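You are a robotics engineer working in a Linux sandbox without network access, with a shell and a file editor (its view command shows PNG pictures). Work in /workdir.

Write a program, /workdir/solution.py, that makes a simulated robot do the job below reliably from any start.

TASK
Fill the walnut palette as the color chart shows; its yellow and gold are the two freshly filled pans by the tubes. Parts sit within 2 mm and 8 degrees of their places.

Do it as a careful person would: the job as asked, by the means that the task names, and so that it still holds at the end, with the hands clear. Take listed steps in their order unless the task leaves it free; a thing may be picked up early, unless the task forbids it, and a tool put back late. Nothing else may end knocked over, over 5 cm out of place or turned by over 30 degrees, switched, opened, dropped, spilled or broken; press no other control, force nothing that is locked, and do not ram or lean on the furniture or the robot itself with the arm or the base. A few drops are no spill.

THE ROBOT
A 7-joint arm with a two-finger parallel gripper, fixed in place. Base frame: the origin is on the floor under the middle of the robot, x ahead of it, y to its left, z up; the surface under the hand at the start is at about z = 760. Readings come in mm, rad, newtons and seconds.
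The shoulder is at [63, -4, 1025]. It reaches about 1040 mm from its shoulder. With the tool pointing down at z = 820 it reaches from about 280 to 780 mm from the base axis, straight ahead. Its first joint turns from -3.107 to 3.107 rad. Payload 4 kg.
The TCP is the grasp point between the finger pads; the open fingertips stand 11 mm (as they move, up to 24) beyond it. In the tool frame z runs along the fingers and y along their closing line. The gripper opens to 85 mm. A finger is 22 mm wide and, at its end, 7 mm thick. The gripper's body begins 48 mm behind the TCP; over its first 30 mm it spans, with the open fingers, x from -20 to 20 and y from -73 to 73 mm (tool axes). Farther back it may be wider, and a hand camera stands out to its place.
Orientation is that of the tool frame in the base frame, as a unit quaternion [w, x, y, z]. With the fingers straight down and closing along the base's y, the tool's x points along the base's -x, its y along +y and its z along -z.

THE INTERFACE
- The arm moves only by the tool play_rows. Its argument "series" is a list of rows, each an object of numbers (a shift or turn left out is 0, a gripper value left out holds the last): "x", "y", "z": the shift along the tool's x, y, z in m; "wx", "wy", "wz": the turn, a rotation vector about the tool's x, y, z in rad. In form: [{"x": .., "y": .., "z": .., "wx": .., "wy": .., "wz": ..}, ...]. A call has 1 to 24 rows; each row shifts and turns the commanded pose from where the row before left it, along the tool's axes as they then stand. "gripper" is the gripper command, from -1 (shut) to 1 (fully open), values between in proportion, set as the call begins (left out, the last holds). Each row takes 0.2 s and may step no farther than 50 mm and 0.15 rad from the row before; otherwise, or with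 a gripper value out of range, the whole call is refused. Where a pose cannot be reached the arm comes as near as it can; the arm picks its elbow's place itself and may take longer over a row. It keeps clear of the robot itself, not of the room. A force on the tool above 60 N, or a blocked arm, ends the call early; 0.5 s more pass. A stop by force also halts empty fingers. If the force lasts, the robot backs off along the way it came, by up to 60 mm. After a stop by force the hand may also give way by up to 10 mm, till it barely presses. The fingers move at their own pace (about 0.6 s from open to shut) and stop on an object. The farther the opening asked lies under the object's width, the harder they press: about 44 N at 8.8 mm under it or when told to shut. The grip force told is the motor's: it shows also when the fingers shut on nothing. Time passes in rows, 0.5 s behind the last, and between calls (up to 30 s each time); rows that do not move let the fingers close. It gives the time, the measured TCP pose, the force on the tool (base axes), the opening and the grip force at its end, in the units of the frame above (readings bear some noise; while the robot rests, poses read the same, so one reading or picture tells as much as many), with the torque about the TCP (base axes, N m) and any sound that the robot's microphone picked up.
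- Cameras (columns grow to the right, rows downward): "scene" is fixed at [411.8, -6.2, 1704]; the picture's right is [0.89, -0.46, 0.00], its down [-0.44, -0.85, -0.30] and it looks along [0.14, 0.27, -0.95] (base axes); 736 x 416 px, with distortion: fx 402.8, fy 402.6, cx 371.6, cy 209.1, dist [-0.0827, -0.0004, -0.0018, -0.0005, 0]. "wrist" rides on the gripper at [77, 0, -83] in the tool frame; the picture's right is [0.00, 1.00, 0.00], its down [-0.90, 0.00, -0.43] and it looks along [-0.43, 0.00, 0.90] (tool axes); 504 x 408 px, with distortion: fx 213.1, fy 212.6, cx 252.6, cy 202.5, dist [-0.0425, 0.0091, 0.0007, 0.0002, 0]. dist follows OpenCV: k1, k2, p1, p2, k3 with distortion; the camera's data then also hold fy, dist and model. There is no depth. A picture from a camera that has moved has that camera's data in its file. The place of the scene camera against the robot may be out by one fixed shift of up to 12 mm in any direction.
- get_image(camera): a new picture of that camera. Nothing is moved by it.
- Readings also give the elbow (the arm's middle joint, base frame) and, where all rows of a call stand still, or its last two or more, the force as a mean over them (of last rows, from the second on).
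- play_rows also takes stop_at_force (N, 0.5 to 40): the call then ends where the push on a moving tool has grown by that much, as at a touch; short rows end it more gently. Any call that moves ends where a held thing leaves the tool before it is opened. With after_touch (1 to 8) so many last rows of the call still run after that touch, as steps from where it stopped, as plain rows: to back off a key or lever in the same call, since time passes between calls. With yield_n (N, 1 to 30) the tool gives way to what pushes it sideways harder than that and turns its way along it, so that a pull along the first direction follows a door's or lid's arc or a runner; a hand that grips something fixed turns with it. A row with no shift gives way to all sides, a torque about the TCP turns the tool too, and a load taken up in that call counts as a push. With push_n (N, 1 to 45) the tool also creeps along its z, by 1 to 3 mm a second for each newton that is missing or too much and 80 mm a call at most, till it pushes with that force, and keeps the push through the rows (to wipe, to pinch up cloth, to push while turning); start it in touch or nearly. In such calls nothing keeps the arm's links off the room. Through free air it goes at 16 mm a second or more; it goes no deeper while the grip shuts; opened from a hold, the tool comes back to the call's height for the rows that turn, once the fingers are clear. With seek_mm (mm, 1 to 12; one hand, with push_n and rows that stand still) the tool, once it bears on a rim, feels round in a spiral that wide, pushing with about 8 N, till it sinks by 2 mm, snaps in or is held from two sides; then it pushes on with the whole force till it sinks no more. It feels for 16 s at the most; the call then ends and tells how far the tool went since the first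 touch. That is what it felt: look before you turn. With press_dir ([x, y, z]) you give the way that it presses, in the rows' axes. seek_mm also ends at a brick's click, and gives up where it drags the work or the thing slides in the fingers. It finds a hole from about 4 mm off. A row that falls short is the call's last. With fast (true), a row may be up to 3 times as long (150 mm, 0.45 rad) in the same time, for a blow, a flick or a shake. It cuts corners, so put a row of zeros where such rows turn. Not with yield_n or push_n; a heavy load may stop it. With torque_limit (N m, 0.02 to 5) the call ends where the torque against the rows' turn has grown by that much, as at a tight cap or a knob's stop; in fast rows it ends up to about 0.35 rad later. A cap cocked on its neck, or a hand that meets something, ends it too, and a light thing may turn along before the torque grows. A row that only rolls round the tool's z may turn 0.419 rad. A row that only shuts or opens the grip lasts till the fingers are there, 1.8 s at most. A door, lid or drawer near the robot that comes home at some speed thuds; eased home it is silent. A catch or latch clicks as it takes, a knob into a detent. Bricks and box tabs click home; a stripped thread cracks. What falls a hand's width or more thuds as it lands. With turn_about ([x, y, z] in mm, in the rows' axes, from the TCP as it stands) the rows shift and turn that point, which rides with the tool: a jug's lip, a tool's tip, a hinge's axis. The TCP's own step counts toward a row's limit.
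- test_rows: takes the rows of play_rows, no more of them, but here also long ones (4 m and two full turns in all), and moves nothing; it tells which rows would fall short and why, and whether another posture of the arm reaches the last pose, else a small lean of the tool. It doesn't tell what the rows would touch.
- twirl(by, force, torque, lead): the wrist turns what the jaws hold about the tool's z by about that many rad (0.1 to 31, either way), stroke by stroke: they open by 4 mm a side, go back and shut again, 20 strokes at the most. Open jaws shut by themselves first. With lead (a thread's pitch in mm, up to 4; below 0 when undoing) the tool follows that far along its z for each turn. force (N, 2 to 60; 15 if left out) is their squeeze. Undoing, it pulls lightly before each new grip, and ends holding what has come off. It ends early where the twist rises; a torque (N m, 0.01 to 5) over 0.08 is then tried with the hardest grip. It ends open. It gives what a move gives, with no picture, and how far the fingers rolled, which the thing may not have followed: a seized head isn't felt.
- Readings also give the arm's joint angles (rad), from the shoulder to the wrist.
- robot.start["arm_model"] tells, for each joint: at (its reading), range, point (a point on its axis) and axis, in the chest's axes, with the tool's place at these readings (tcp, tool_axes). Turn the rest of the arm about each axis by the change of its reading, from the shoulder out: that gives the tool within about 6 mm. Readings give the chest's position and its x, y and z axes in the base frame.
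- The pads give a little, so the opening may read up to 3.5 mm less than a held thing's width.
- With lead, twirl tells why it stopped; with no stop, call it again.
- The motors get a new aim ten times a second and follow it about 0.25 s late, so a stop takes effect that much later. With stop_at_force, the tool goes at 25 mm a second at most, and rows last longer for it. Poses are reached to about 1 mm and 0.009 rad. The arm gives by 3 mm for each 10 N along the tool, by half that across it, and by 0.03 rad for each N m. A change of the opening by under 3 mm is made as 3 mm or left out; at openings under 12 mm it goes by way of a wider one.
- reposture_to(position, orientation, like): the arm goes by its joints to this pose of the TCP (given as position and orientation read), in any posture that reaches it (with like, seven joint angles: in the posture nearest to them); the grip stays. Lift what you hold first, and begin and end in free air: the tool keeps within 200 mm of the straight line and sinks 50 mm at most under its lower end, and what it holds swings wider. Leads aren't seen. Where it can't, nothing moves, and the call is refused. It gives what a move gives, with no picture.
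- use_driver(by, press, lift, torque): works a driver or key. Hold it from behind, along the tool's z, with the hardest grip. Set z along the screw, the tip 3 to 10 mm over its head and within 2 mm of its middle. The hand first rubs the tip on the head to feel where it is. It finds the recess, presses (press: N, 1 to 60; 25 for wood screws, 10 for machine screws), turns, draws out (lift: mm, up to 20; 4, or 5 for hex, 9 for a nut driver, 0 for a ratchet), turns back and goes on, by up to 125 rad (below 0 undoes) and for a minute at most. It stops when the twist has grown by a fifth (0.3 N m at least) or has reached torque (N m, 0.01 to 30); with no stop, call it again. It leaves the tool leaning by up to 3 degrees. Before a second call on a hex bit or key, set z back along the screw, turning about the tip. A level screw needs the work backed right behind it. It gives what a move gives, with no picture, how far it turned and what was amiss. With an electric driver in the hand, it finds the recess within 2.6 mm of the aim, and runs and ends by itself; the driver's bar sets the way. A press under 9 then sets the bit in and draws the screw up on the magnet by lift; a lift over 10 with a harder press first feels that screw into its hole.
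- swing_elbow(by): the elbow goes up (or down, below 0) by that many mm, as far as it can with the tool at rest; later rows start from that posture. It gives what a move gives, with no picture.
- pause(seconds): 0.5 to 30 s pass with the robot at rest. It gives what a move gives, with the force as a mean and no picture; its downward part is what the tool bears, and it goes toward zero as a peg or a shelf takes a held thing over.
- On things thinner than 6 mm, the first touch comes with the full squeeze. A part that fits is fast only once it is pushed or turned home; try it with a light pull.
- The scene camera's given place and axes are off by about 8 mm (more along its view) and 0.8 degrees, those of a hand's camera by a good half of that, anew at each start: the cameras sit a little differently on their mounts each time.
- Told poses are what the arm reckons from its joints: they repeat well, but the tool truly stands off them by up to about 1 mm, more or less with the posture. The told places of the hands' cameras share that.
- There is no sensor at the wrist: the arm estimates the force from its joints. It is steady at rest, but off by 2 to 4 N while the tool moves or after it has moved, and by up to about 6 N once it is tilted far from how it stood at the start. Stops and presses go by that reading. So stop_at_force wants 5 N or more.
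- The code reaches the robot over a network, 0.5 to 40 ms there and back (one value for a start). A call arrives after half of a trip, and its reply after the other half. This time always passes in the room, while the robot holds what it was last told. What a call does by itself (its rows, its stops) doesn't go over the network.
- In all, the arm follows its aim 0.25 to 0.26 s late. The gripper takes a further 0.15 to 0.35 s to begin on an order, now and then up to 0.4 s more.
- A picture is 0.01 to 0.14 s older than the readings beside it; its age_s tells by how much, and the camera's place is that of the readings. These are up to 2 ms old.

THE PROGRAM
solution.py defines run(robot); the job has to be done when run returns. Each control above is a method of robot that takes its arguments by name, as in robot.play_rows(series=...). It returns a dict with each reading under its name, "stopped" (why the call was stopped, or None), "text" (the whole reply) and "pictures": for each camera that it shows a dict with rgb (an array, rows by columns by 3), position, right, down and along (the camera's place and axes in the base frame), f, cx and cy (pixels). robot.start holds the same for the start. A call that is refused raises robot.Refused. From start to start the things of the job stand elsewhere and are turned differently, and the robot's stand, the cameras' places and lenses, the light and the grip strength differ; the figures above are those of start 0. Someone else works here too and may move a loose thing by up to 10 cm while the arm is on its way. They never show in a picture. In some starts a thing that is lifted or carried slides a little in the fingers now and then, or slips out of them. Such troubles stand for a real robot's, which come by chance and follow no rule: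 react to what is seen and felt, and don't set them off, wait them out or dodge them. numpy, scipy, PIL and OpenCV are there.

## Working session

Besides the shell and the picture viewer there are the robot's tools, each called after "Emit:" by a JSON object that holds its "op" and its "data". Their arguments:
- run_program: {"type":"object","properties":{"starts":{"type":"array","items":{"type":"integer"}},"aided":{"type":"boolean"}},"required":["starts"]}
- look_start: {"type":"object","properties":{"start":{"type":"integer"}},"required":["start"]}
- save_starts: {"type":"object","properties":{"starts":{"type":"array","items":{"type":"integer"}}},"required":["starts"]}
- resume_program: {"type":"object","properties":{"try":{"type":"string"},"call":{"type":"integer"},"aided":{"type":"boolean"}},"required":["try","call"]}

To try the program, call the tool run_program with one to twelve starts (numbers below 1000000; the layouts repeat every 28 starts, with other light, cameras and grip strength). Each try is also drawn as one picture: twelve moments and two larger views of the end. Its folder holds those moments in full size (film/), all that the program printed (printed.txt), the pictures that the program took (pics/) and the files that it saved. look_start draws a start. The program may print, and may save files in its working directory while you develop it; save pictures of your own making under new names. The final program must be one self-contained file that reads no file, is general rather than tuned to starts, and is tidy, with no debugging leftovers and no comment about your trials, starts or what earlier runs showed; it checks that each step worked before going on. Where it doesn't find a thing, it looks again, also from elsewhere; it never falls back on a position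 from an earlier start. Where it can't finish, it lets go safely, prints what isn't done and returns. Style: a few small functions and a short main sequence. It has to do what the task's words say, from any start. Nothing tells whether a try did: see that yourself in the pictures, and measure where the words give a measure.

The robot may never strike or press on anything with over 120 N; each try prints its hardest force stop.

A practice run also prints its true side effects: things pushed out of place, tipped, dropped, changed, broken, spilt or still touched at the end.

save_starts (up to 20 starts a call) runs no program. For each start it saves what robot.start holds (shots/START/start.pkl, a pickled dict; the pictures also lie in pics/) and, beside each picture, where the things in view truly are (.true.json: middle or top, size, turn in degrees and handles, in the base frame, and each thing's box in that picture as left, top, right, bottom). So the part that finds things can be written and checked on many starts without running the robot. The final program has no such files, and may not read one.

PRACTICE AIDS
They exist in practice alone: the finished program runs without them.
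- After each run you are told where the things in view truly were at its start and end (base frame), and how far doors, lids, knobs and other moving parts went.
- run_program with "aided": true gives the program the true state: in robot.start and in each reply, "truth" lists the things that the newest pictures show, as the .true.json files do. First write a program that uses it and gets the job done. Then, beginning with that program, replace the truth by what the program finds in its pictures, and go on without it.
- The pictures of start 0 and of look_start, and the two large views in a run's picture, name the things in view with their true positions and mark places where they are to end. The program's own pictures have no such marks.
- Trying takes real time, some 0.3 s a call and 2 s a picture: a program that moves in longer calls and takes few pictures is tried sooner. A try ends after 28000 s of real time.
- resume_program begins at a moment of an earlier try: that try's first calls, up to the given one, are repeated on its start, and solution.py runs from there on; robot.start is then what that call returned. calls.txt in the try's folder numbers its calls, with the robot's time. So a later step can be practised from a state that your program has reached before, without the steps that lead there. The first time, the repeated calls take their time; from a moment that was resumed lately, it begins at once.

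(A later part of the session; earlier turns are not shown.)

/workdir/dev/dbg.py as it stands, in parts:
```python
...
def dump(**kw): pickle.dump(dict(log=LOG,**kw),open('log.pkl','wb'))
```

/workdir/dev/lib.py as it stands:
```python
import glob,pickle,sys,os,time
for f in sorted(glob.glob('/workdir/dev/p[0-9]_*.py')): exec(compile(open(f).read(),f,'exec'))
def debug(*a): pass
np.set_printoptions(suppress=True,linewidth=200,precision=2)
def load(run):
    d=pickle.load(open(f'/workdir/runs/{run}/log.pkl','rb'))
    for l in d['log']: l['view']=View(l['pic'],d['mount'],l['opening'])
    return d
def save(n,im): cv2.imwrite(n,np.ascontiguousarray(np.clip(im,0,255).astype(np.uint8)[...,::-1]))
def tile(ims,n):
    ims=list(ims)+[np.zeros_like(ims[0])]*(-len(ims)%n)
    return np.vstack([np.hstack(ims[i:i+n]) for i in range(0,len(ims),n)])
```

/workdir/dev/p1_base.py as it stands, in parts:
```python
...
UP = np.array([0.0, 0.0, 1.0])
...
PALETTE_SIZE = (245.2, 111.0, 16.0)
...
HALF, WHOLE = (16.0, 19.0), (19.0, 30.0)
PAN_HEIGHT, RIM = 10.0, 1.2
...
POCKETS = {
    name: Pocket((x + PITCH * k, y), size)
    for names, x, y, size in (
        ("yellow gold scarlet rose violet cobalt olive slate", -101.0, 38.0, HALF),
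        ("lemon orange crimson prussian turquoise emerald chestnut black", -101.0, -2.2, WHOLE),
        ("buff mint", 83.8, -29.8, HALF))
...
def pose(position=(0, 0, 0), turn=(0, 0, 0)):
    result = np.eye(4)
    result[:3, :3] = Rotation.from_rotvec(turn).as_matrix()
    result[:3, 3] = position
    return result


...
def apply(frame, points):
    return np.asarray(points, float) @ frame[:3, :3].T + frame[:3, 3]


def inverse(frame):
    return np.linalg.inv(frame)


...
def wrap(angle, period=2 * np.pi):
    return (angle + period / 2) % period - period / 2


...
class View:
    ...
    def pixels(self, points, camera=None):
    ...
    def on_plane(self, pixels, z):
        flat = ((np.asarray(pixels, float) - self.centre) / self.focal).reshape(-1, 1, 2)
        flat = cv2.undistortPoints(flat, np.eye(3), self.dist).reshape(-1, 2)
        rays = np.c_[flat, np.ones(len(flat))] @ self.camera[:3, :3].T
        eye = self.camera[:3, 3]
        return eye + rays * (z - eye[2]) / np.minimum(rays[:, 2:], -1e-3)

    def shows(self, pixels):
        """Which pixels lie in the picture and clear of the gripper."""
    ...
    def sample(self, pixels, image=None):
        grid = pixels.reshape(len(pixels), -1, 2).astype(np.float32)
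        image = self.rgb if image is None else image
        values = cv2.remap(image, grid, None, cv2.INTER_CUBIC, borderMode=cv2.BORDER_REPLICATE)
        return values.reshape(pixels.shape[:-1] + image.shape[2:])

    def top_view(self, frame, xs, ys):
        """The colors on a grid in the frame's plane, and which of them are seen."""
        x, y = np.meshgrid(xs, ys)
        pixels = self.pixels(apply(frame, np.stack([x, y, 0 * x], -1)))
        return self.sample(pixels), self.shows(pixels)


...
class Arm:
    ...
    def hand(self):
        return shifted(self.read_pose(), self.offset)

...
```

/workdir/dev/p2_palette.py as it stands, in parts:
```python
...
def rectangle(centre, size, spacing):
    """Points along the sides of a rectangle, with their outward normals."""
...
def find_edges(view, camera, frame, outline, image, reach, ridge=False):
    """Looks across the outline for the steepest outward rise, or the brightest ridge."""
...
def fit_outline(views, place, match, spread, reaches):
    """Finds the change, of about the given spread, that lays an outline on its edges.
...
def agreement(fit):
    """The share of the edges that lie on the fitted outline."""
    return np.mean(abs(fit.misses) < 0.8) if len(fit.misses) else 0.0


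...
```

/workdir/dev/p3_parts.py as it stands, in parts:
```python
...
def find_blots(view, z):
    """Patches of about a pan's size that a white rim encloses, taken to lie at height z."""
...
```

View /tmp/s.png

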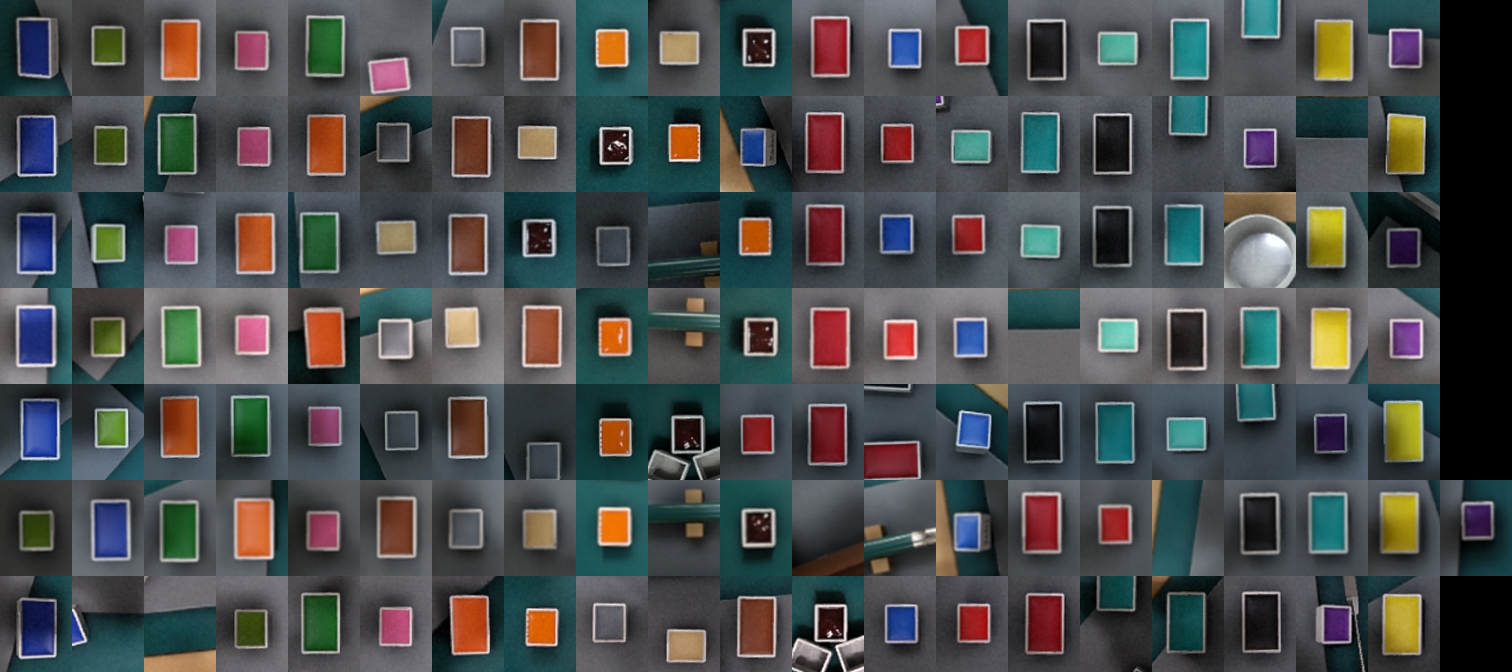

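View /tmp/t.png

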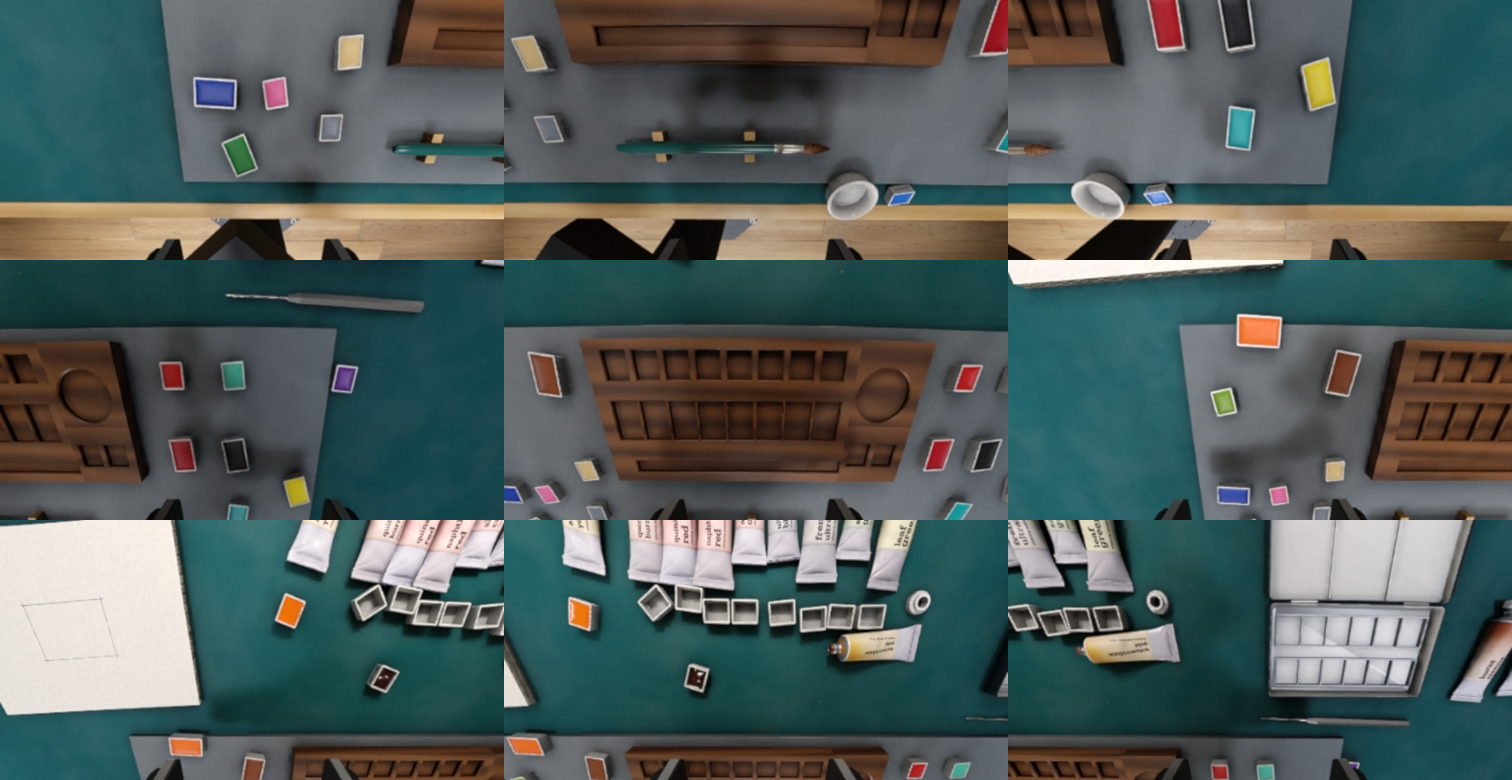

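```bash
cd /workdir/dev; cat >> p3_parts.py <<'E'


def rim_matcher(outline):
    def match(view, camera, frame, reach):
        return find_edges(view, camera, frame, outline, view.rgb.min(axis=2), reach, ridge=True)
    return match


def fit_rim(views, guess, outline, spread, reaches):
    def place(change):
        return guess @ pose(change[:3], change[3:])
    fit = fit_outline(views, lambda c, view: (view.camera, place(c)), rim_matcher(outline), np.array(spread), reaches)
    return place(fit.change), fit
E
cat > /tmp/a.py <<'E'
exec(open('/workdir/dev/lib.py').read())
RUNS=['009_start%d'%s for s in (2,3,7,10,15,16,18,22,23,27)]+['010_start%d'%s for s in (5,8,9,11,12,13,14)]
for r in RUNS:
    d=load(r);P=d['palette'];tr={t['name']:t for l in d['log'] for t in (l['truth'] or []) if 'pan' in t['name']}
    for n,t in tr.items():
        vs=[l['view'] for l in d['log'] if l['tag']==n]
        if len(vs)<2: continue
        size=HALF if 'half' in n else WHOLE
        bl=find_blots(vs[0],P[2,3]-7)
        b=min(bl,key=lambda b:np.linalg.norm(b.centre[:2]-t['centre'][:2]))
        out=rectangle((0,0),np.subtract(size,RIM),2.5)
        res=[];t0=time.time()
        for turn in (0,np.pi/2)[:1+(size==HALF)]:
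            f,fit=fit_rim(vs,pose(b.centre,(b.yaw+turn)*UP),out,(2,2,5,.4,.4,.15),(4,2.5,1.5,1))
            res.append((np.mean(np.minimum(abs(fit.misses),1.)),f,fit))
        res.sort(key=lambda x:x[0]);m,f,fit=res[0]
        c=apply(f,(0,0,-5));tilt=np.degrees(np.arccos(f[2,2]))
        print(r[4:],n[:6].ljust(6),'blot',b.size.round(1),'err',(c-t['centre']).round(1),'tilt',t['tilt'],round(tilt),'yaw',round(np.degrees(wrap(np.arctan2(f[1,1],f[0,1])-np.radians(t['yaw']),np.pi))),'miss',[round(x[0],2) for x in res],round(agreement(fit),2),len(fit.misses))
E
python3 /tmp/a.py | sed 's/np.float64//g'
```

```text
start2 quinac blot [14.  17.4] err [-0.4  0.2  1.4] tilt 0 1 yaw 0 miss [(0.18), (0.77)] 1.0 48
start2 scarle blot [12.8 17.8] err [-0.4  0.6  1.9] tilt 25 25 yaw 0 miss [(0.15), (0.63)] 1.0 48
start2 lemon  blot [17.5 28.7] err [-1.   0.6  2. ] tilt 0 1 yaw 0 miss [(0.08)] 1.0 72
start2 crimso blot [17.9 28.9] err [-0.7  0.8  1.6] tilt 0 1 yaw 0 miss [(0.12)] 1.0 72
start2 prussi blot [15.7 29.2] err [-0.7  0.3  1.8] tilt 27 27 yaw 0 miss [(0.1)] 1.0 72
start2 black  blot [17.8 28.9] err [-0.9  0.7  2. ] tilt 0 1 yaw 0 miss [(0.07)] 1.0 72
start3 quinac blot [14.  17.3] err [-0.1 -0.5  1.5] tilt 0 2 yaw 0 miss [(0.08), (0.8)] 1.0 48
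start3 violet blot [14.5 14.9] err [-0.6 -1.1  0.7] tilt 28 27 yaw 0 miss [(0.15), (0.68)] 1.0 48
start3 cobalt blot [15.3 18.3] err [-0.4 -1.2  1.5] tilt 0 1 yaw 1 miss [(0.12), (0.81)] 1.0 48
start3 slate  blot [14.  14.3] err [-0.7 -1.2  1.8] tilt 34 32 yaw 0 miss [(0.15), (0.48)] 1.0 48
start3 prussi blot [17.1 28.3] err [ 0.2 -1.3  1.6] tilt 18 17 yaw 0 miss [(0.05)] 1.0 72
start7 quinac blot [14.1 17.3] err [ 0.5 -0.9  1.1] tilt 0 2 yaw -1 miss [(0.26), (0.6)] 0.98 48
start7 scarle blot [12.9 18.5] err [-0.1 -0.9  1.9] tilt 27 26 yaw 1 miss [(0.13), (0.73)] 1.0 48
start7 violet blot [10.4 18.1] err [-0.  -1.2  1.7] tilt 42 42 yaw 1 miss [(0.21), (0.57)] 0.94 48
start7 cobalt blot [14.3 17.3] err [-0.2 -0.9  2.1] tilt 0 0 yaw 0 miss [(0.09), (0.48)] 1.0 48
start7 olive  blot [12.6 17.6] err [-0.3 -0.7  1.3] tilt 27 26 yaw 0 miss [(0.19), (0.51)] 1.0 48
start7 lemon  blot [18.1 29.4] err [-0.5 -0.8  1.8] tilt 0 2 yaw 0 miss [(0.12)] 1.0 72
start7 orange blot [17.8 29. ] err [-0.  -0.4  1.4] tilt 0 0 yaw 0 miss [(0.15)] 1.0 72
start7 prussi blot [17.4 28.2] err [ 0.4 -0.3  1.4] tilt 14 14 yaw 0 miss [(0.13)] 1.0 72
start7 chestn blot [17.9 29. ] err [ 0.  -0.7  1.1] tilt 0 0 yaw 0 miss [(0.19)] 1.0 72
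start10 quinac blot [14. 17.] err [0.5 0.7 1.7] tilt 0 0 yaw 0 miss [(0.16), (0.79)] 1.0 48
start10 scarle blot [12.5 18.3] err [0.6 0.8 1.3] tilt 32 30 yaw -1 miss [(0.12), (0.73)] 1.0 48
start10 rose h blot [14.9 18.1] err [0.1 0.7 0.9] tilt 0 2 yaw 0 miss [(0.26), (0.45)] 1.0 48
start10 violet blot [14.3 17.8] err [0.3 0.9 1.8] tilt 0 2 yaw 0 miss [(0.13), (0.69)] 1.0 48
start10 lemon  blot [17.3 29.2] err [0.2 1.  2. ] tilt 0 1 yaw 0 miss [(0.05)] 1.0 72
start10 emeral blot [14.4 28.8] err [1.  1.7 1.9] tilt 28 28 yaw 0 miss [(0.17)] 1.0 72
start15 quinac blot [14.  17.3] err [-0.6 -0.3  1.9] tilt 0 1 yaw 0 miss [(0.26), (0.45)] 1.0 48
start15 violet blot [13.5 15. ] err [-0.4  0.2  1.8] tilt 35 32 yaw 0 miss [(0.17), (0.34)] 1.0 48
start15 lemon  blot [16.4 28.9] err [-0.4 -0.1  1.9] tilt 18 18 yaw 0 miss [(0.17)] 1.0 72
start15 chestn blot [18.1 27.5] err [-0.1 -0.5  0.8] tilt 17 16 yaw 0 miss [(0.14)] 0.94 72
start15 black  blot [18.1 29.3] err [-0.5 -0.2  1.5] tilt 0 1 yaw 0 miss [(0.12)] 1.0 72
start16 quinac blot [14.1 17.6] err [-0.6 -0.   2.6] tilt 0 2 yaw 0 miss [(0.13), (0.66)] 1.0 48
start16 violet blot [14.9 18.4] err [-0.4 -0.2  1.7] tilt 1 1 yaw 0 miss [(0.22), (0.52)] 1.0 48
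start16 cobalt blot [11.4 18. ] err [-0.7 -0.6  1.6] tilt 36 35 yaw 0 miss [(0.15), (0.47)] 1.0 48
start18 arylid blot [14.2 16.9] err [ 0.5 -0.2  1.1] tilt 0 4 yaw 1 miss [(0.37), (0.58)] 0.92 48
start18 quinac blot [13.6 16.7] err [ 0.3 -0.5  1.7] tilt 0 1 yaw 0 miss [(0.13), (0.81)] 1.0 48
start18 cobalt blot [11.6 16.3] err [ 0.9 -0.2  0.4] tilt 29 28 yaw 0 miss [(0.15), (0.66)] 1.0 48
start18 slate  blot [14.  14.1] err [ 0.2 -0.4  0.5] tilt 28 26 yaw 1 miss [(0.26), (0.74)] 0.96 48
start18 prussi blot [17.5 28.4] err [-0.   0.2  1.1] tilt 15 14 yaw 1 miss [(0.06)] 1.0 72
start18 emeral blot [17.2 28.2] err [ 0.2 -0.4  1.5] tilt 0 1 yaw 1 miss [(0.05)] 1.0 72
start22 quinac blot [14.  16.9] err [2.1 1.1 2.3] tilt 0 2 yaw 0 miss [(0.17), (0.69)] 1.0 48
start22 rose h blot [14.8 17.8] err [1.2 0.9 1.7] tilt 0 0 yaw 0 miss [(0.22), (0.82)] 1.0 48
start22 violet blot [14.7 18.1] err [1.5 0.4 1.5] tilt 0 2 yaw 0 miss [(0.24), (0.82)] 1.0 48
start22 olive  blot [13.4 14.8] err [1.5 1.5 2.3] tilt 39 38 yaw 0 miss [(0.21), (0.43)] 0.98 48
start22 emeral blot [16.  28.1] err [1.9 1.1 2.2] tilt 15 16 yaw 0 miss [(0.12)] 1.0 72
start23 arylid blot [14.6 17.6] err [-0.4  0.5  2.1] tilt 0 3 yaw 0 miss [(0.37), (0.52)] 0.85 48
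start23 quinac blot [14.3 17.3] err [-0.5  0.1  1.5] tilt 0 1 yaw 0 miss [(0.09), (0.54)] 1.0 48
start23 olive  blot [12.4 18.2] err [0.4 0.  2.6] tilt 34 33 yaw 0 miss [(0.2), (0.72)] 1.0 48
start23 slate  blot [12.7 17.3] err [-0.2  1.1  1.6] tilt 28 27 yaw 1 miss [(0.17), (0.41)] 1.0 48
start27 quinac blot [14.3 17.2] err [-0.6  0.9  1.5] tilt 0 2 yaw 0 miss [(0.21), (0.42)] 1.0 48
start27 slate  blot [12.5 17.2] err [-0.   0.4  1.2] tilt 27 25 yaw -1 miss [(0.18), (0.69)] 1.0 48
start27 orange blot [13.2 29.4] err [-0.7 -0.2  1.2] tilt 39 39 yaw 0 miss [(0.15)] 1.0 72
start27 crimso blot [17.7 29.1] err [-0.1 -0.   1.6] tilt 0 2 yaw 0 miss [(0.12)] 1.0 72
start27 prussi blot [17.3 28.9] err [-0.7  0.7  1. ] tilt 0 1 yaw 0 miss [(0.21)] 1.0 72
start27 black  blot [17.8 29.1] err [-0.4  0.1  1.3] tilt 0 1 yaw 0 miss [(0.12)] 1.0 72
start5 prussi blot [15.5 28.6] err [0.8 0.1 1. ] tilt 19 19 yaw 0 miss [(0.09)] 1.0 72
start8 cobalt blot [11.4 17.3] err [0.1 0.5 1.6] tilt 27 27 yaw 0 miss [(0.15), (0.6)] 1.0 48
start8 lemon  blot [17.7 28. ] err [-0.3 -0.1  1. ] tilt 19 18 yaw 1 miss [(0.23)] 1.0 72
start9 olive  blot [13.7 17.6] err [-2.2 -0.7  0.6] tilt 25 22 yaw 0 miss [(0.15), (0.73)] 1.0 48
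start11 orange blot [17.7 27.4] err [-0.5  0.2  1.8] tilt 16 13 yaw -1 miss [(0.26)] 0.93 72
start12 cobalt blot [15.4 16.3] err [ 1.3 -0.4  2.5] tilt 29 28 yaw 0 miss [(0.14), (0.69)] 1.0 48
start13 cobalt blot [11.7 17.3] err [-0.2  0.4  0.2] tilt 25 24 yaw 1 miss [(0.14), (0.69)] 1.0 48
start14 violet blot [13.9 18.3] err [-0.  -0.   1.8] tilt 34 31 yaw 0 miss [(0.2), (0.62)] 1.0 48
start14 orange blot [18.2 28.5] err [-0.3  0.2  1.1] tilt 13 13 yaw -1 miss [(0.1)] 1.0 72
start14 prussi blot [18.  28.3] err [-0.7 -0.2  0.7] tilt 24 19 yaw 0 miss [(0.17)] 0.97 72
```

```bash
cd /workdir/dev; cat > /tmp/a.py <<'E'
exec(open('/workdir/dev/lib.py').read())
RUNS=['009_start%d'%s for s in (2,3,7,10,15,16,18,22,23,27)]+['010_start%d'%s for s in (5,8,9,11,12,13,14)]
data=[]
for r in RUNS:
    d=load(r);P=d['palette'];tr={t['name']:t for l in d['log'] for t in (l['truth'] or []) if 'pan' in t['name']}
    v=[l['view'] for l in d['log'] if l['tag']=='find'][-1]
    ring=rectangle((0,0),np.add(PALETTE_SIZE[:2],(40,50)),3).points+(0,0,-16)
    px=v.pixels(apply(P,ring));m=np.median(v.sample(px)[v.shows(px)],axis=0)
    print(r,P[2,3].round(1),m,(m/m[1]))
    for l in d['log']:
        if l['tag'] in ('find','cal') or (l['tag']!='survey' and l['view'].hand[2,3]>804 and r[2]=='0' or 0) and 0: continue
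        if l['tag']=='survey' and r[:3]=='009': continue
        v=l['view']
        for b in find_blots(v,P[2,3]-7):
            n=[n for n,t in tr.items() if np.linalg.norm(b.centre[:2]-t['centre'][:2])<7]
            f=pose(b.centre,b.yaw*UP)
            o=rectangle((0,0),b.size+0.3,2)
            px=v.pixels(apply(f,o.points[:,None]+o.normals[:,None]*np.linspace(-1,1.5,6)[:,None]))
            w=v.sample(px);w=w[np.arange(len(w)),w.min(axis=2).argmax(axis=1)]
            data.append(dict(run=r,name=n[0] if n else '?',b=b,mat=m,rim=np.median(w,axis=0),uv=apply(inverse(P),b.centre)[:2],off=np.linalg.norm(b.centre[:2]-v.camera[:2,3]),tag=l['tag'],
               im=v.top_view(f,np.arange(-14,14,.8),np.arange(-20,20,.8))[0]))
pickle.dump([{**x,'b':tuple(x['b'])} for x in data],open('/tmp/col.pkl','wb'));print(len(data))
E
python3 /tmp/a.py
cat > /tmp/b.py <<'E'
exec(open('/workdir/dev/lib.py').read())
data=pickle.load(open('/tmp/col.pkl','rb'))
for n in sorted({x['name'] for x in data}):
    X=[x for x in data if x['name']==n]
    c=np.array([x['b'][3]/(x['mat']/x['mat'].mean())/x['rim'].mean() for x in X])
    c2=np.array([x['b'][3]/x['rim'] for x in X])
    ch=c/c.sum(1,keepdims=True);s=np.array([x['b'][1] for x in X])
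    print(n[:10].ljust(10),len(X),np.median(c,0),c.std(0),'|',np.median(c2,0),c2.std(0),'| chroma',ch.mean(0),ch.std(0),'size',np.percentile(s[:,1],[1,50,99]).round())
X=[x for x in data if x['name']=='?'];rng=np.random.default_rng(0);X=[X[i] for i in rng.permutation(len(X))[:42*14]]
save('/tmp/s.png',tile([x['im'] for x in X],42))
E
python3 /tmp/b.py
```

```text
009_start2 783.1 [106.24 112.73 117.3 ] [0.94 1.   1.04]
009_start3 782.3 [73.81 77.74 80.13] [0.95 1.   1.03]
009_start7 782.5 [48.72 53.53 57.99] [0.91 1.   1.08]
009_start10 782.5 [75.91 84.5  87.57] [0.9  1.   1.04]
009_start15 782.5 [97.91 97.34 95.7 ] [1.01 1.   0.98]
009_start16 782.7 [84.35 81.9  82.9 ] [1.03 1.   1.01]
009_start18 782.3 [81.91 85.26 91.41] [0.96 1.   1.07]
009_start22 782.8 [76.79 79.96 83.87] [0.96 1.   1.05]
009_start23 782.6 [63.35 62.96 64.78] [1.01 1.   1.03]
009_start27 782.3 [47.26 54.08 58.36] [0.87 1.   1.08]
010_start5 782.1 [91.55 94.88 99.62] [0.96 1.   1.05]
010_start8 782.7 [68.4  68.68 71.7 ] [1.   1.   1.04]
010_start9 782.3 [71.31 78.94 87.13] [0.9 1.  1.1]
010_start11 782.6 [97.51 93.99 94.42] [1.04 1.   1.  ]
010_start12 783.5 [65.77 74.35 78.96] [0.88 1.   1.06]
010_start13 782.2 [78.3  81.04 82.82] [0.97 1.   1.02]
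010_start14 782.6 [56.95 65.72 69.1 ] [0.87 1.   1.05]
2052
?          965 [0.54 0.59 0.49] [0.33 0.24 0.22] | [0.54 0.59 0.57] [0.24 0.24 0.22] | chroma [0.36 0.34 0.3 ] [0.1  0.04 0.06] size [ 8. 18. 33.]
arylide ye 51 [1.2  0.54 0.05] [0.09 0.07 0.08] | [1.04 0.55 0.06] [0.06 0.07 0.08] | chroma [0.67 0.3  0.04] [0.04 0.02 0.03] size [14. 17. 18.]
black whol 85 [0.23 0.21 0.21] [0.07 0.07 0.08] | [0.22 0.21 0.23] [0.07 0.07 0.08] | chroma [0.35 0.32 0.33] [0.02 0.01 0.01] size [28. 29. 30.]
buff half  10 [1.13 0.95 0.67] [0.03 0.03 0.03] | [1.04 0.95 0.73] [0.02 0.02 0.04] | chroma [0.41 0.35 0.24] [0.01 0.   0.01] size [15. 17. 18.]
chestnut w 71 [0.67 0.35 0.22] [0.08 0.07 0.06] | [0.61 0.35 0.23] [0.08 0.07 0.06] | chroma [0.55 0.28 0.17] [0.04 0.01 0.03] size [24. 29. 29.]
cobalt hal 56 [0.27 0.5  0.93] [0.13 0.11 0.09] | [0.26 0.51 0.9 ] [0.13 0.11 0.07] | chroma [0.17 0.29 0.53] [0.05 0.01 0.05] size [16. 18. 21.]
crimson wh 72 [0.89 0.19 0.23] [0.09 0.1  0.1 ] | [0.8  0.2  0.24] [0.08 0.1  0.11] | chroma [0.67 0.15 0.18] [0.08 0.04 0.04] size [28. 29. 29.]
emerald wh 61 [0.34 0.62 0.36] [0.11 0.1  0.1 ] | [0.33 0.61 0.38] [0.11 0.09 0.11] | chroma [0.24 0.49 0.26] [0.03 0.05 0.02] size [26. 29. 30.]
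lemon whol 61 [1.16 1.03 0.22] [0.11 0.09 0.11] | [1.07 1.01 0.28] [0.08 0.08 0.12] | chroma [0.49 0.42 0.09] [0.03 0.02 0.04] size [25. 29. 31.]
mint half  3 [0.44 0.98 0.81] [0.02 0.   0.02] | [0.44 0.94 0.85] [0.02 0.   0.02] | chroma [0.2  0.44 0.36] [0.01 0.01 0.  ] size [17. 17. 18.]
olive half 60 [0.64 0.74 0.23] [0.1  0.09 0.11] | [0.57 0.73 0.25] [0.1  0.09 0.12] | chroma [0.39 0.46 0.15] [0.02 0.04 0.04] size [16. 18. 20.]
orange who 74 [1.18 0.54 0.23] [0.1  0.08 0.09] | [1.02 0.56 0.26] [0.06 0.08 0.1 ] | chroma [0.6  0.28 0.12] [0.05 0.02 0.04] size [23. 29. 32.]
prussian w 52 [0.23 0.33 0.74] [0.09 0.09 0.11] | [0.22 0.34 0.74] [0.1  0.09 0.09] | chroma [0.18 0.25 0.56] [0.03 0.02 0.05] size [26. 29. 32.]
quinacrido 55 [0.24 0.11 0.1 ] [0.05 0.04 0.04] | [0.23 0.11 0.1 ] [0.05 0.04 0.04] | chroma [0.55 0.24 0.21] [0.05 0.02 0.03] size [16. 17. 18.]
rose half  91 [1.1  0.51 0.73] [0.09 0.07 0.07] | [0.98 0.55 0.77] [0.05 0.07 0.07] | chroma [0.48 0.22 0.31] [0.03 0.02 0.01] size [15. 18. 18.]
scarlet ha 81 [1.03 0.2  0.18] [0.09 0.06 0.06] | [0.9 0.2 0.2] [0.06 0.06 0.06] | chroma [0.71 0.15 0.14] [0.05 0.02 0.03] size [16. 18. 19.]
slate half 62 [0.67 0.64 0.68] [0.09 0.09 0.1 ] | [0.63 0.66 0.72] [0.09 0.09 0.1 ] | chroma [0.33 0.33 0.34] [0.01 0.01 0.01] size [13. 18. 18.]
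turquoise  80 [0.31 0.78 0.78] [0.11 0.09 0.09] | [0.31 0.77 0.79] [0.11 0.08 0.08] | chroma [0.16 0.42 0.42] [0.04 0.02 0.02] size [26. 29. 30.]
violet hal 62 [0.53 0.27 0.67] [0.09 0.09 0.09] | [0.51 0.28 0.67] [0.09 0.1  0.09] | chroma [0.36 0.19 0.45] [0.02 0.03 0.03] size [15. 18. 21.]
```

View /tmp/s.png

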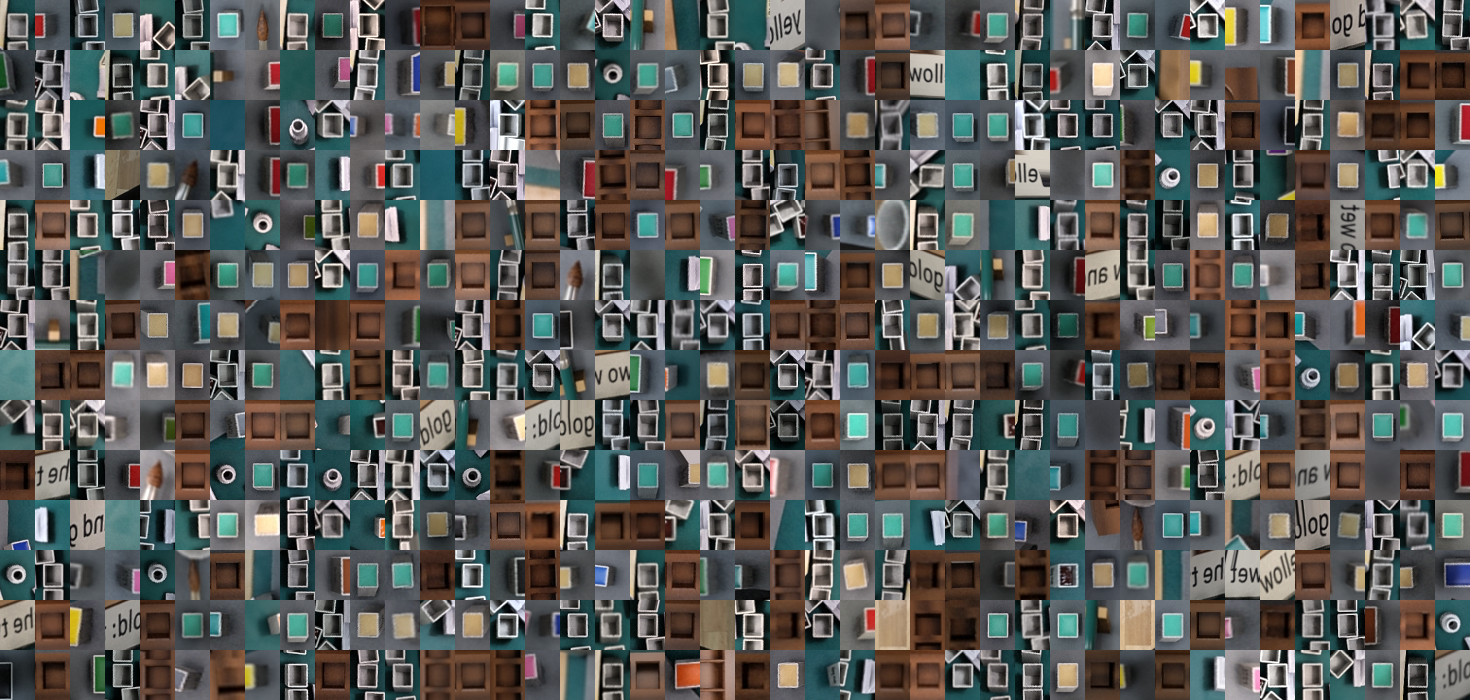

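```bash
cd /workdir/dev; cat > p3_parts.py <<'E'
# ---------------------------------------------------------------- telling the parts

Sighting = namedtuple("Sighting", "name frame doubt")


def white_outlines(view, z):
    """Closed outlines at height z, from bright to dim: is it a hole, its frame, size and fill."""
    white = cv2.GaussianBlur(cv2.resize(view.rgb.min(axis=2), None, fx=2, fy=2,
                                        interpolation=cv2.INTER_CUBIC), (0, 0), 0.8)
    for level in np.geomspace(230, 25, 36):
        contours, tree = cv2.findContours(np.uint8(white > level), cv2.RETR_CCOMP,
                                          cv2.CHAIN_APPROX_SIMPLE)
        for k, contour in enumerate(contours):
            pixels = contour[:, 0] / 2 - 0.25
            if 150 < cv2.contourArea(contour) < 40000 and view.shows(pixels).all():
                border = np.float32(view.on_plane(pixels, z)[:, :2])
                centre, size, angle = cv2.minAreaRect(border)
                frame = pose((*centre, z), np.radians(angle + 90 * (size[0] > size[1])) * UP)
                yield tree[0, k, 3] >= 0, frame, np.sort(size), cv2.contourArea(border) / np.prod(size)


def pan_traits(view, frame, size):
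    border = rectangle((0, 0), size, 2)
    across = border.points[:, None] + border.normals[:, None] * np.arange(-1, 3.6, 0.5)[:, None]
    colors = view.sample(view.pixels(apply(frame, across)))
    white = colors.min(axis=2)
    rim = np.median(colors[np.arange(len(colors)), white[:, :6].argmax(axis=1)], axis=0)
    paint = view.top_view(frame, *np.outer(size - 4.5, np.linspace(-0.5, 0.5, 9)))[0] / rim
    color = np.median(paint, axis=(0, 1))
    return dict(color=color,rim=rim,ridge=np.median(1 - white[:, -1] / white[:, :6].max(axis=1)),
                inner=np.percentile(white[:, :6].max(axis=1),15)/rim.min(),
                uneven=np.median(abs(paint - color).mean(axis=2)), uneven2=np.percentile(abs(paint - color).mean(axis=2),75),size=size)
E
cat > /tmp/a.py <<'E'
exec(open('/workdir/dev/lib.py').read())
RUNS=['009_start%d'%s for s in (2,3,7,10,15,16,18,22,23,27)]+['010_start%d'%s for s in (5,8,9,11,12,13,14)]
data=[]
for r in RUNS:
    d=load(r);P=d['palette'];tr={t['name']:t for l in d['log'] for t in (l['truth'] or []) if 'pan' in t['name']}
    for l in d['log']:
        if l['tag']=='find' or l['tag']=='survey' and r[:3]=='009': continue
        v=l['view'];got=[]
        for hole,f,size,fill in white_outlines(v,P[2,3]-7):
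            if not(hole and 8<size[0]<23 and 12<size[1]<36 and fill>0.68) or any(np.linalg.norm(f[:2,3]-g)<5 for g in got): continue
            got.append(f[:2,3])
            n=[n for n,t in tr.items() if np.linalg.norm(f[:2,3]-t['centre'][:2])<6]
            t=pan_traits(v,f,size);n=n[0].split()[0] if n else '?';c=t['color'];uv=apply(inverse(P),f[:3,3])[:2]
            if n=='?' and t['ridge']>.2 and 14<size[1]<20 and size[0]>12 and uv[1]<80 and (abs(uv[0])>125):
                if c[0]>.9 and .8<c[1] and c[2]<.85 and c[2]>.55: n='buff'
                if c[0]<.65 and c[1]>.75 and c[2]>.7 and c[1]>c[2]: n='mint'
            if n=='?' and uv[1]>140 and -100<uv[0]<120 and t['ridge']>.2: n='empty'
            data.append(dict(run=r,name=n,uv=uv,off=np.linalg.norm(f[:2,3]-v.camera[:2,3]),tag=l['tag'],fill=fill,**t,
               im=v.top_view(f,np.arange(-14,14,.8),np.arange(-20,20,.8))[0]))
pickle.dump(data,open('/tmp/col.pkl','wb'));print(len(data))
E
python3 /tmp/a.py
cat > /tmp/b.py <<'E'
exec(open('/workdir/dev/lib.py').read())
data=pickle.load(open('/tmp/col.pkl','rb'))
for n in sorted({x['name'] for x in data}):
    X=[x for x in data if x['name']==n]
    c=np.array([x['color'] for x in X]);o=c-c.mean(1,keepdims=True)
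    q=lambda k:np.percentile([x[k] for x in X],[2,50,98])
    sat=[np.ptp(x['rim'])/x['rim'].max() for x in X]
    print(n[:8].ljust(8),len(X),np.median(c,0),o.std(0),c.mean(1).std().round(2),'ridge',q('ridge'),'in',q('inner'),'unev',q('uneven2'),'sat',np.percentile(sat,[50,98]),'fill',q('fill')[:2])
E
python3 /tmp/b.py
```

```text
3209
?        1367 [0.62 0.58 0.57] [0.07 0.03 0.06] 0.16 ridge [-0.15  0.06  0.46] in [0.43 0.89 0.98] unev [0.03 0.21 0.39] sat [0.44 0.61] fill [0.68 0.82]
arylide  76 [1.01 0.55 0.08] [0.05 0.02 0.06] 0.06 ridge [0.54 0.81 0.92] in [0.77 0.9  0.96] unev [0.01 0.02 0.23] sat [0.18 0.3 ] fill [0.72 0.91]
black    102 [0.21 0.2  0.22] [0.01 0.   0.01] 0.06 ridge [0.37 0.59 0.69] in [0.75 0.92 0.98] unev [0.02 0.07 0.17] sat [0.04 0.1 ] fill [0.87 0.94]
buff     87 [0.99 0.91 0.71] [0.02 0.01 0.02] 0.04 ridge [0.39 0.54 0.68] in [0.84 0.95 0.98] unev [0.01 0.03 0.08] sat [0.1  0.19] fill [0.75 0.91]
chestnut 85 [0.62 0.35 0.24] [0.02 0.01 0.02] 0.07 ridge [0.19 0.58 0.73] in [0.77 0.92 0.97] unev [0.02 0.05 0.08] sat [0.07 0.16] fill [0.79 0.95]
cobalt   59 [0.25 0.5  0.88] [0.05 0.02 0.06] 0.09 ridge [0.38 0.56 0.89] in [0.72 0.93 0.98] unev [0.04 0.07 0.17] sat [0.12 0.21] fill [0.77 0.93]
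crimson  105 [0.79 0.18 0.23] [0.05 0.03 0.02] 0.08 ridge [0.42 0.54 0.73] in [0.78 0.92 0.97] unev [0.03 0.07 0.15] sat [0.11 0.21] fill [0.86 0.94]
emerald  60 [0.28 0.59 0.34] [0.02 0.03 0.02] 0.09 ridge [0.34 0.58 0.86] in [0.66 0.94 0.98] unev [0.03 0.07 0.18] sat [0.05 0.13] fill [0.85 0.95]
empty    415 [0.31 0.3  0.3 ] [0.01 0.   0.01] 0.1 ridge [0.34 0.79 0.97] in [0.81 0.93 0.98] unev [0.06 0.17 0.37] sat [0.03 0.09] fill [0.75 0.92]
lemon    61 [1.06 1.   0.27] [0.04 0.03 0.07] 0.06 ridge [0.44 0.59 0.85] in [0.65 0.93 0.97] unev [0.04 0.06 0.18] sat [0.12 0.28] fill [0.87 0.95]
mint     102 [0.44 0.9  0.82] [0.02 0.02 0.01] 0.06 ridge [0.34 0.53 0.67] in [0.81 0.95 0.98] unev [0.02 0.05 0.09] sat [0.1 0.2] fill [0.85 0.93]
olive    60 [0.56 0.7  0.26] [0.01 0.03 0.04] 0.08 ridge [0.37 0.61 0.93] in [0.76 0.96 0.99] unev [0.03 0.06 0.11] sat [0.06 0.13] fill [0.82 0.94]
orange   87 [1.02 0.56 0.26] [0.06 0.03 0.04] 0.06 ridge [0.36 0.57 0.91] in [0.72 0.92 0.98] unev [0.02 0.06 0.11] sat [0.14 0.29] fill [0.82 0.94]
prussian 52 [0.21 0.33 0.72] [0.03 0.01 0.03] 0.08 ridge [0.47 0.75 0.91] in [0.37 0.89 0.97] unev [0.02 0.07 0.16] sat [0.08 0.15] fill [0.79 0.93]
quinacri 87 [0.23 0.12 0.11] [0.02 0.01 0.01] 0.05 ridge [0.69 0.82 0.94] in [0.84 0.94 0.98] unev [0.04 0.09 0.16] sat [0.03 0.09] fill [0.84 0.93]
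rose     106 [0.98 0.55 0.76] [0.04 0.03 0.01] 0.07 ridge [0.35 0.54 0.66] in [0.79 0.94 0.98] unev [0.02 0.04 0.09] sat [0.12 0.23] fill [0.77 0.93]
scarlet  94 [0.88 0.21 0.2 ] [0.03 0.02 0.02] 0.05 ridge [0.36 0.59 0.88] in [0.71 0.92 0.97] unev [0.03 0.05 0.11] sat [0.13 0.25] fill [0.77 0.94]
slate    62 [0.62 0.65 0.71] [0.01 0.   0.01] 0.09 ridge [0.41 0.59 0.88] in [0.77 0.93 0.98] unev [0.02 0.05 0.1 ] sat [0.04 0.1 ] fill [0.74 0.93]
turquois 80 [0.29 0.76 0.77] [0.04 0.02 0.02] 0.08 ridge [0.37 0.59 0.81] in [0.72 0.93 0.98] unev [0.04 0.07 0.15] sat [0.09 0.19] fill [0.87 0.95]
violet   62 [0.48 0.26 0.65] [0.01 0.02 0.02] 0.07 ridge [0.43 0.62 0.89] in [0.68 0.94 0.98] unev [0.03 0.07 0.15] sat [0.07 0.14] fill [0.73 0.95]
```

```bash
cd /workdir/dev; cat > /tmp/b.py <<'E'
exec(open('/workdir/dev/lib.py').read())
from collections import Counter
data=pickle.load(open('/tmp/col.pkl','rb'))
ren={'arylide':'yellow','quinacridone':'gold'}
for x in data: x['name']=ren.get(x['name'],x['name'])
names=list(POCKETS)+['empty']
ref={n:np.median([x['color'] for x in data if x['name']==n],0).round(2) for n in names}
print({n:tuple(map(float,np.round(v.astype(float),2))) for n,v in ref.items()})
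def doubt(x,n):
    r=ref[n];gap=x['color']-r;L=(POCKETS[n].size if n in POCKETS else HALF)
    return np.linalg.norm(np.r_[(gap-gap.mean())/(0.012+0.06*np.ptp(r)),gap.mean()/0.09,(x['size']-np.subtract(L,1.5))/(2.5,1.8),x['uneven2']/0.08])
bad=[];C=Counter();D={}
for x in data:
    if x['ridge']<0.25 or np.ptp(x['rim'])/x['rim'].max()>0.35: C[(x['name'],'filtered')]+=1;continue
    ds={n:doubt(x,n) for n in names};b=min(ds,key=ds.get)
    if b==x['name']: D.setdefault(b,[]).append(ds[b])
    if ds[b]>5: b='none'
    if b!=x['name']:
        C[(x['name'],b)]+=1
        if b not in('none','empty'):
            im=cv2.resize(x['im'],None,fx=2,fy=2);cv2.putText(im,f'{b[:4]}{ds[b]:.1f}',(0,12),0,0.4,(255,255,0));cv2.putText(im,f'{x["name"][:4]} {x["off"]:.0f}',(0,95),0,0.4,(255,255,0));bad.append(im)
print(C);print({n:np.percentile(v,[50,95]).round(1).tolist() for n,v in D.items()})
save('/tmp/s.png',tile(bad,20))
E
python3 /tmp/b.py
```

```text
{'yellow': (1.01, 0.55, 0.08), 'gold': (0.23, 0.12, 0.11), 'scarlet': (0.88, 0.21, 0.2), 'rose': (0.98, 0.55, 0.76), 'violet': (0.48, 0.26, 0.65), 'cobalt': (0.25, 0.5, 0.88), 'olive': (0.56, 0.7, 0.26), 'slate': (0.62, 0.65, 0.71), 'lemon': (1.06, 1.0, 0.27), 'orange': (1.02, 0.56, 0.26), 'crimson': (0.79, 0.18, 0.23), 'prussian': (0.21, 0.33, 0.72), 'turquoise': (0.29, 0.76, 0.77), 'emerald': (0.28, 0.59, 0.34), 'chestnut': (0.62, 0.35, 0.24), 'black': (0.21, 0.2, 0.22), 'buff': (0.99, 0.91, 0.71), 'mint': (0.44, 0.9, 0.82), 'empty': (0.31, 0.3, 0.3)}
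Counter({('?', 'filtered'): 1343, ('?', 'buff'): 11, ('?', 'mint'): 6, ('empty', 'filtered'): 4, ('?', 'none'): 4, ('empty', 'none'): 3, ('cobalt', 'none'): 3, ('crimson', 'chestnut'): 3, ('chestnut', 'filtered'): 2, ('slate', 'filtered'): 1, ('lemon', 'none'): 1, ('crimson', 'none'): 1, ('yellow', 'buff'): 1, ('scarlet', 'filtered'): 1, ('orange', 'filtered'): 1, ('yellow', 'filtered'): 1, ('slate', 'empty'): 1, ('emerald', 'none'): 1, ('?', 'cobalt'): 1, ('lemon', 'filtered'): 1, ('?', 'gold'): 1, ('gold', 'empty'): 1, ('orange', 'yellow'): 1, ('orange', 'chestnut'): 1, ('empty', 'black'): 1, ('?', 'yellow'): 1})
{'empty': [2.5, 4.5], 'gold': [1.5, 2.4], 'buff': [1.1, 2.5], 'rose': [1.3, 2.6], 'chestnut': [1.3, 1.9], 'orange': [1.6, 3.2], 'crimson': [1.4, 2.7], 'black': [1.5, 2.4], 'mint': [1.2, 2.1], 'yellow': [1.1, 2.6], 'violet': [1.6, 2.4], 'scarlet': [1.2, 2.2], 'lemon': [1.9, 3.2], 'cobalt': [1.8, 4.6], 'turquoise': [1.7, 3.0], 'olive': [1.7, 3.0], 'prussian': [2.1, 3.5], 'slate': [1.3, 3.0], 'emerald': [1.6, 2.9]}
```

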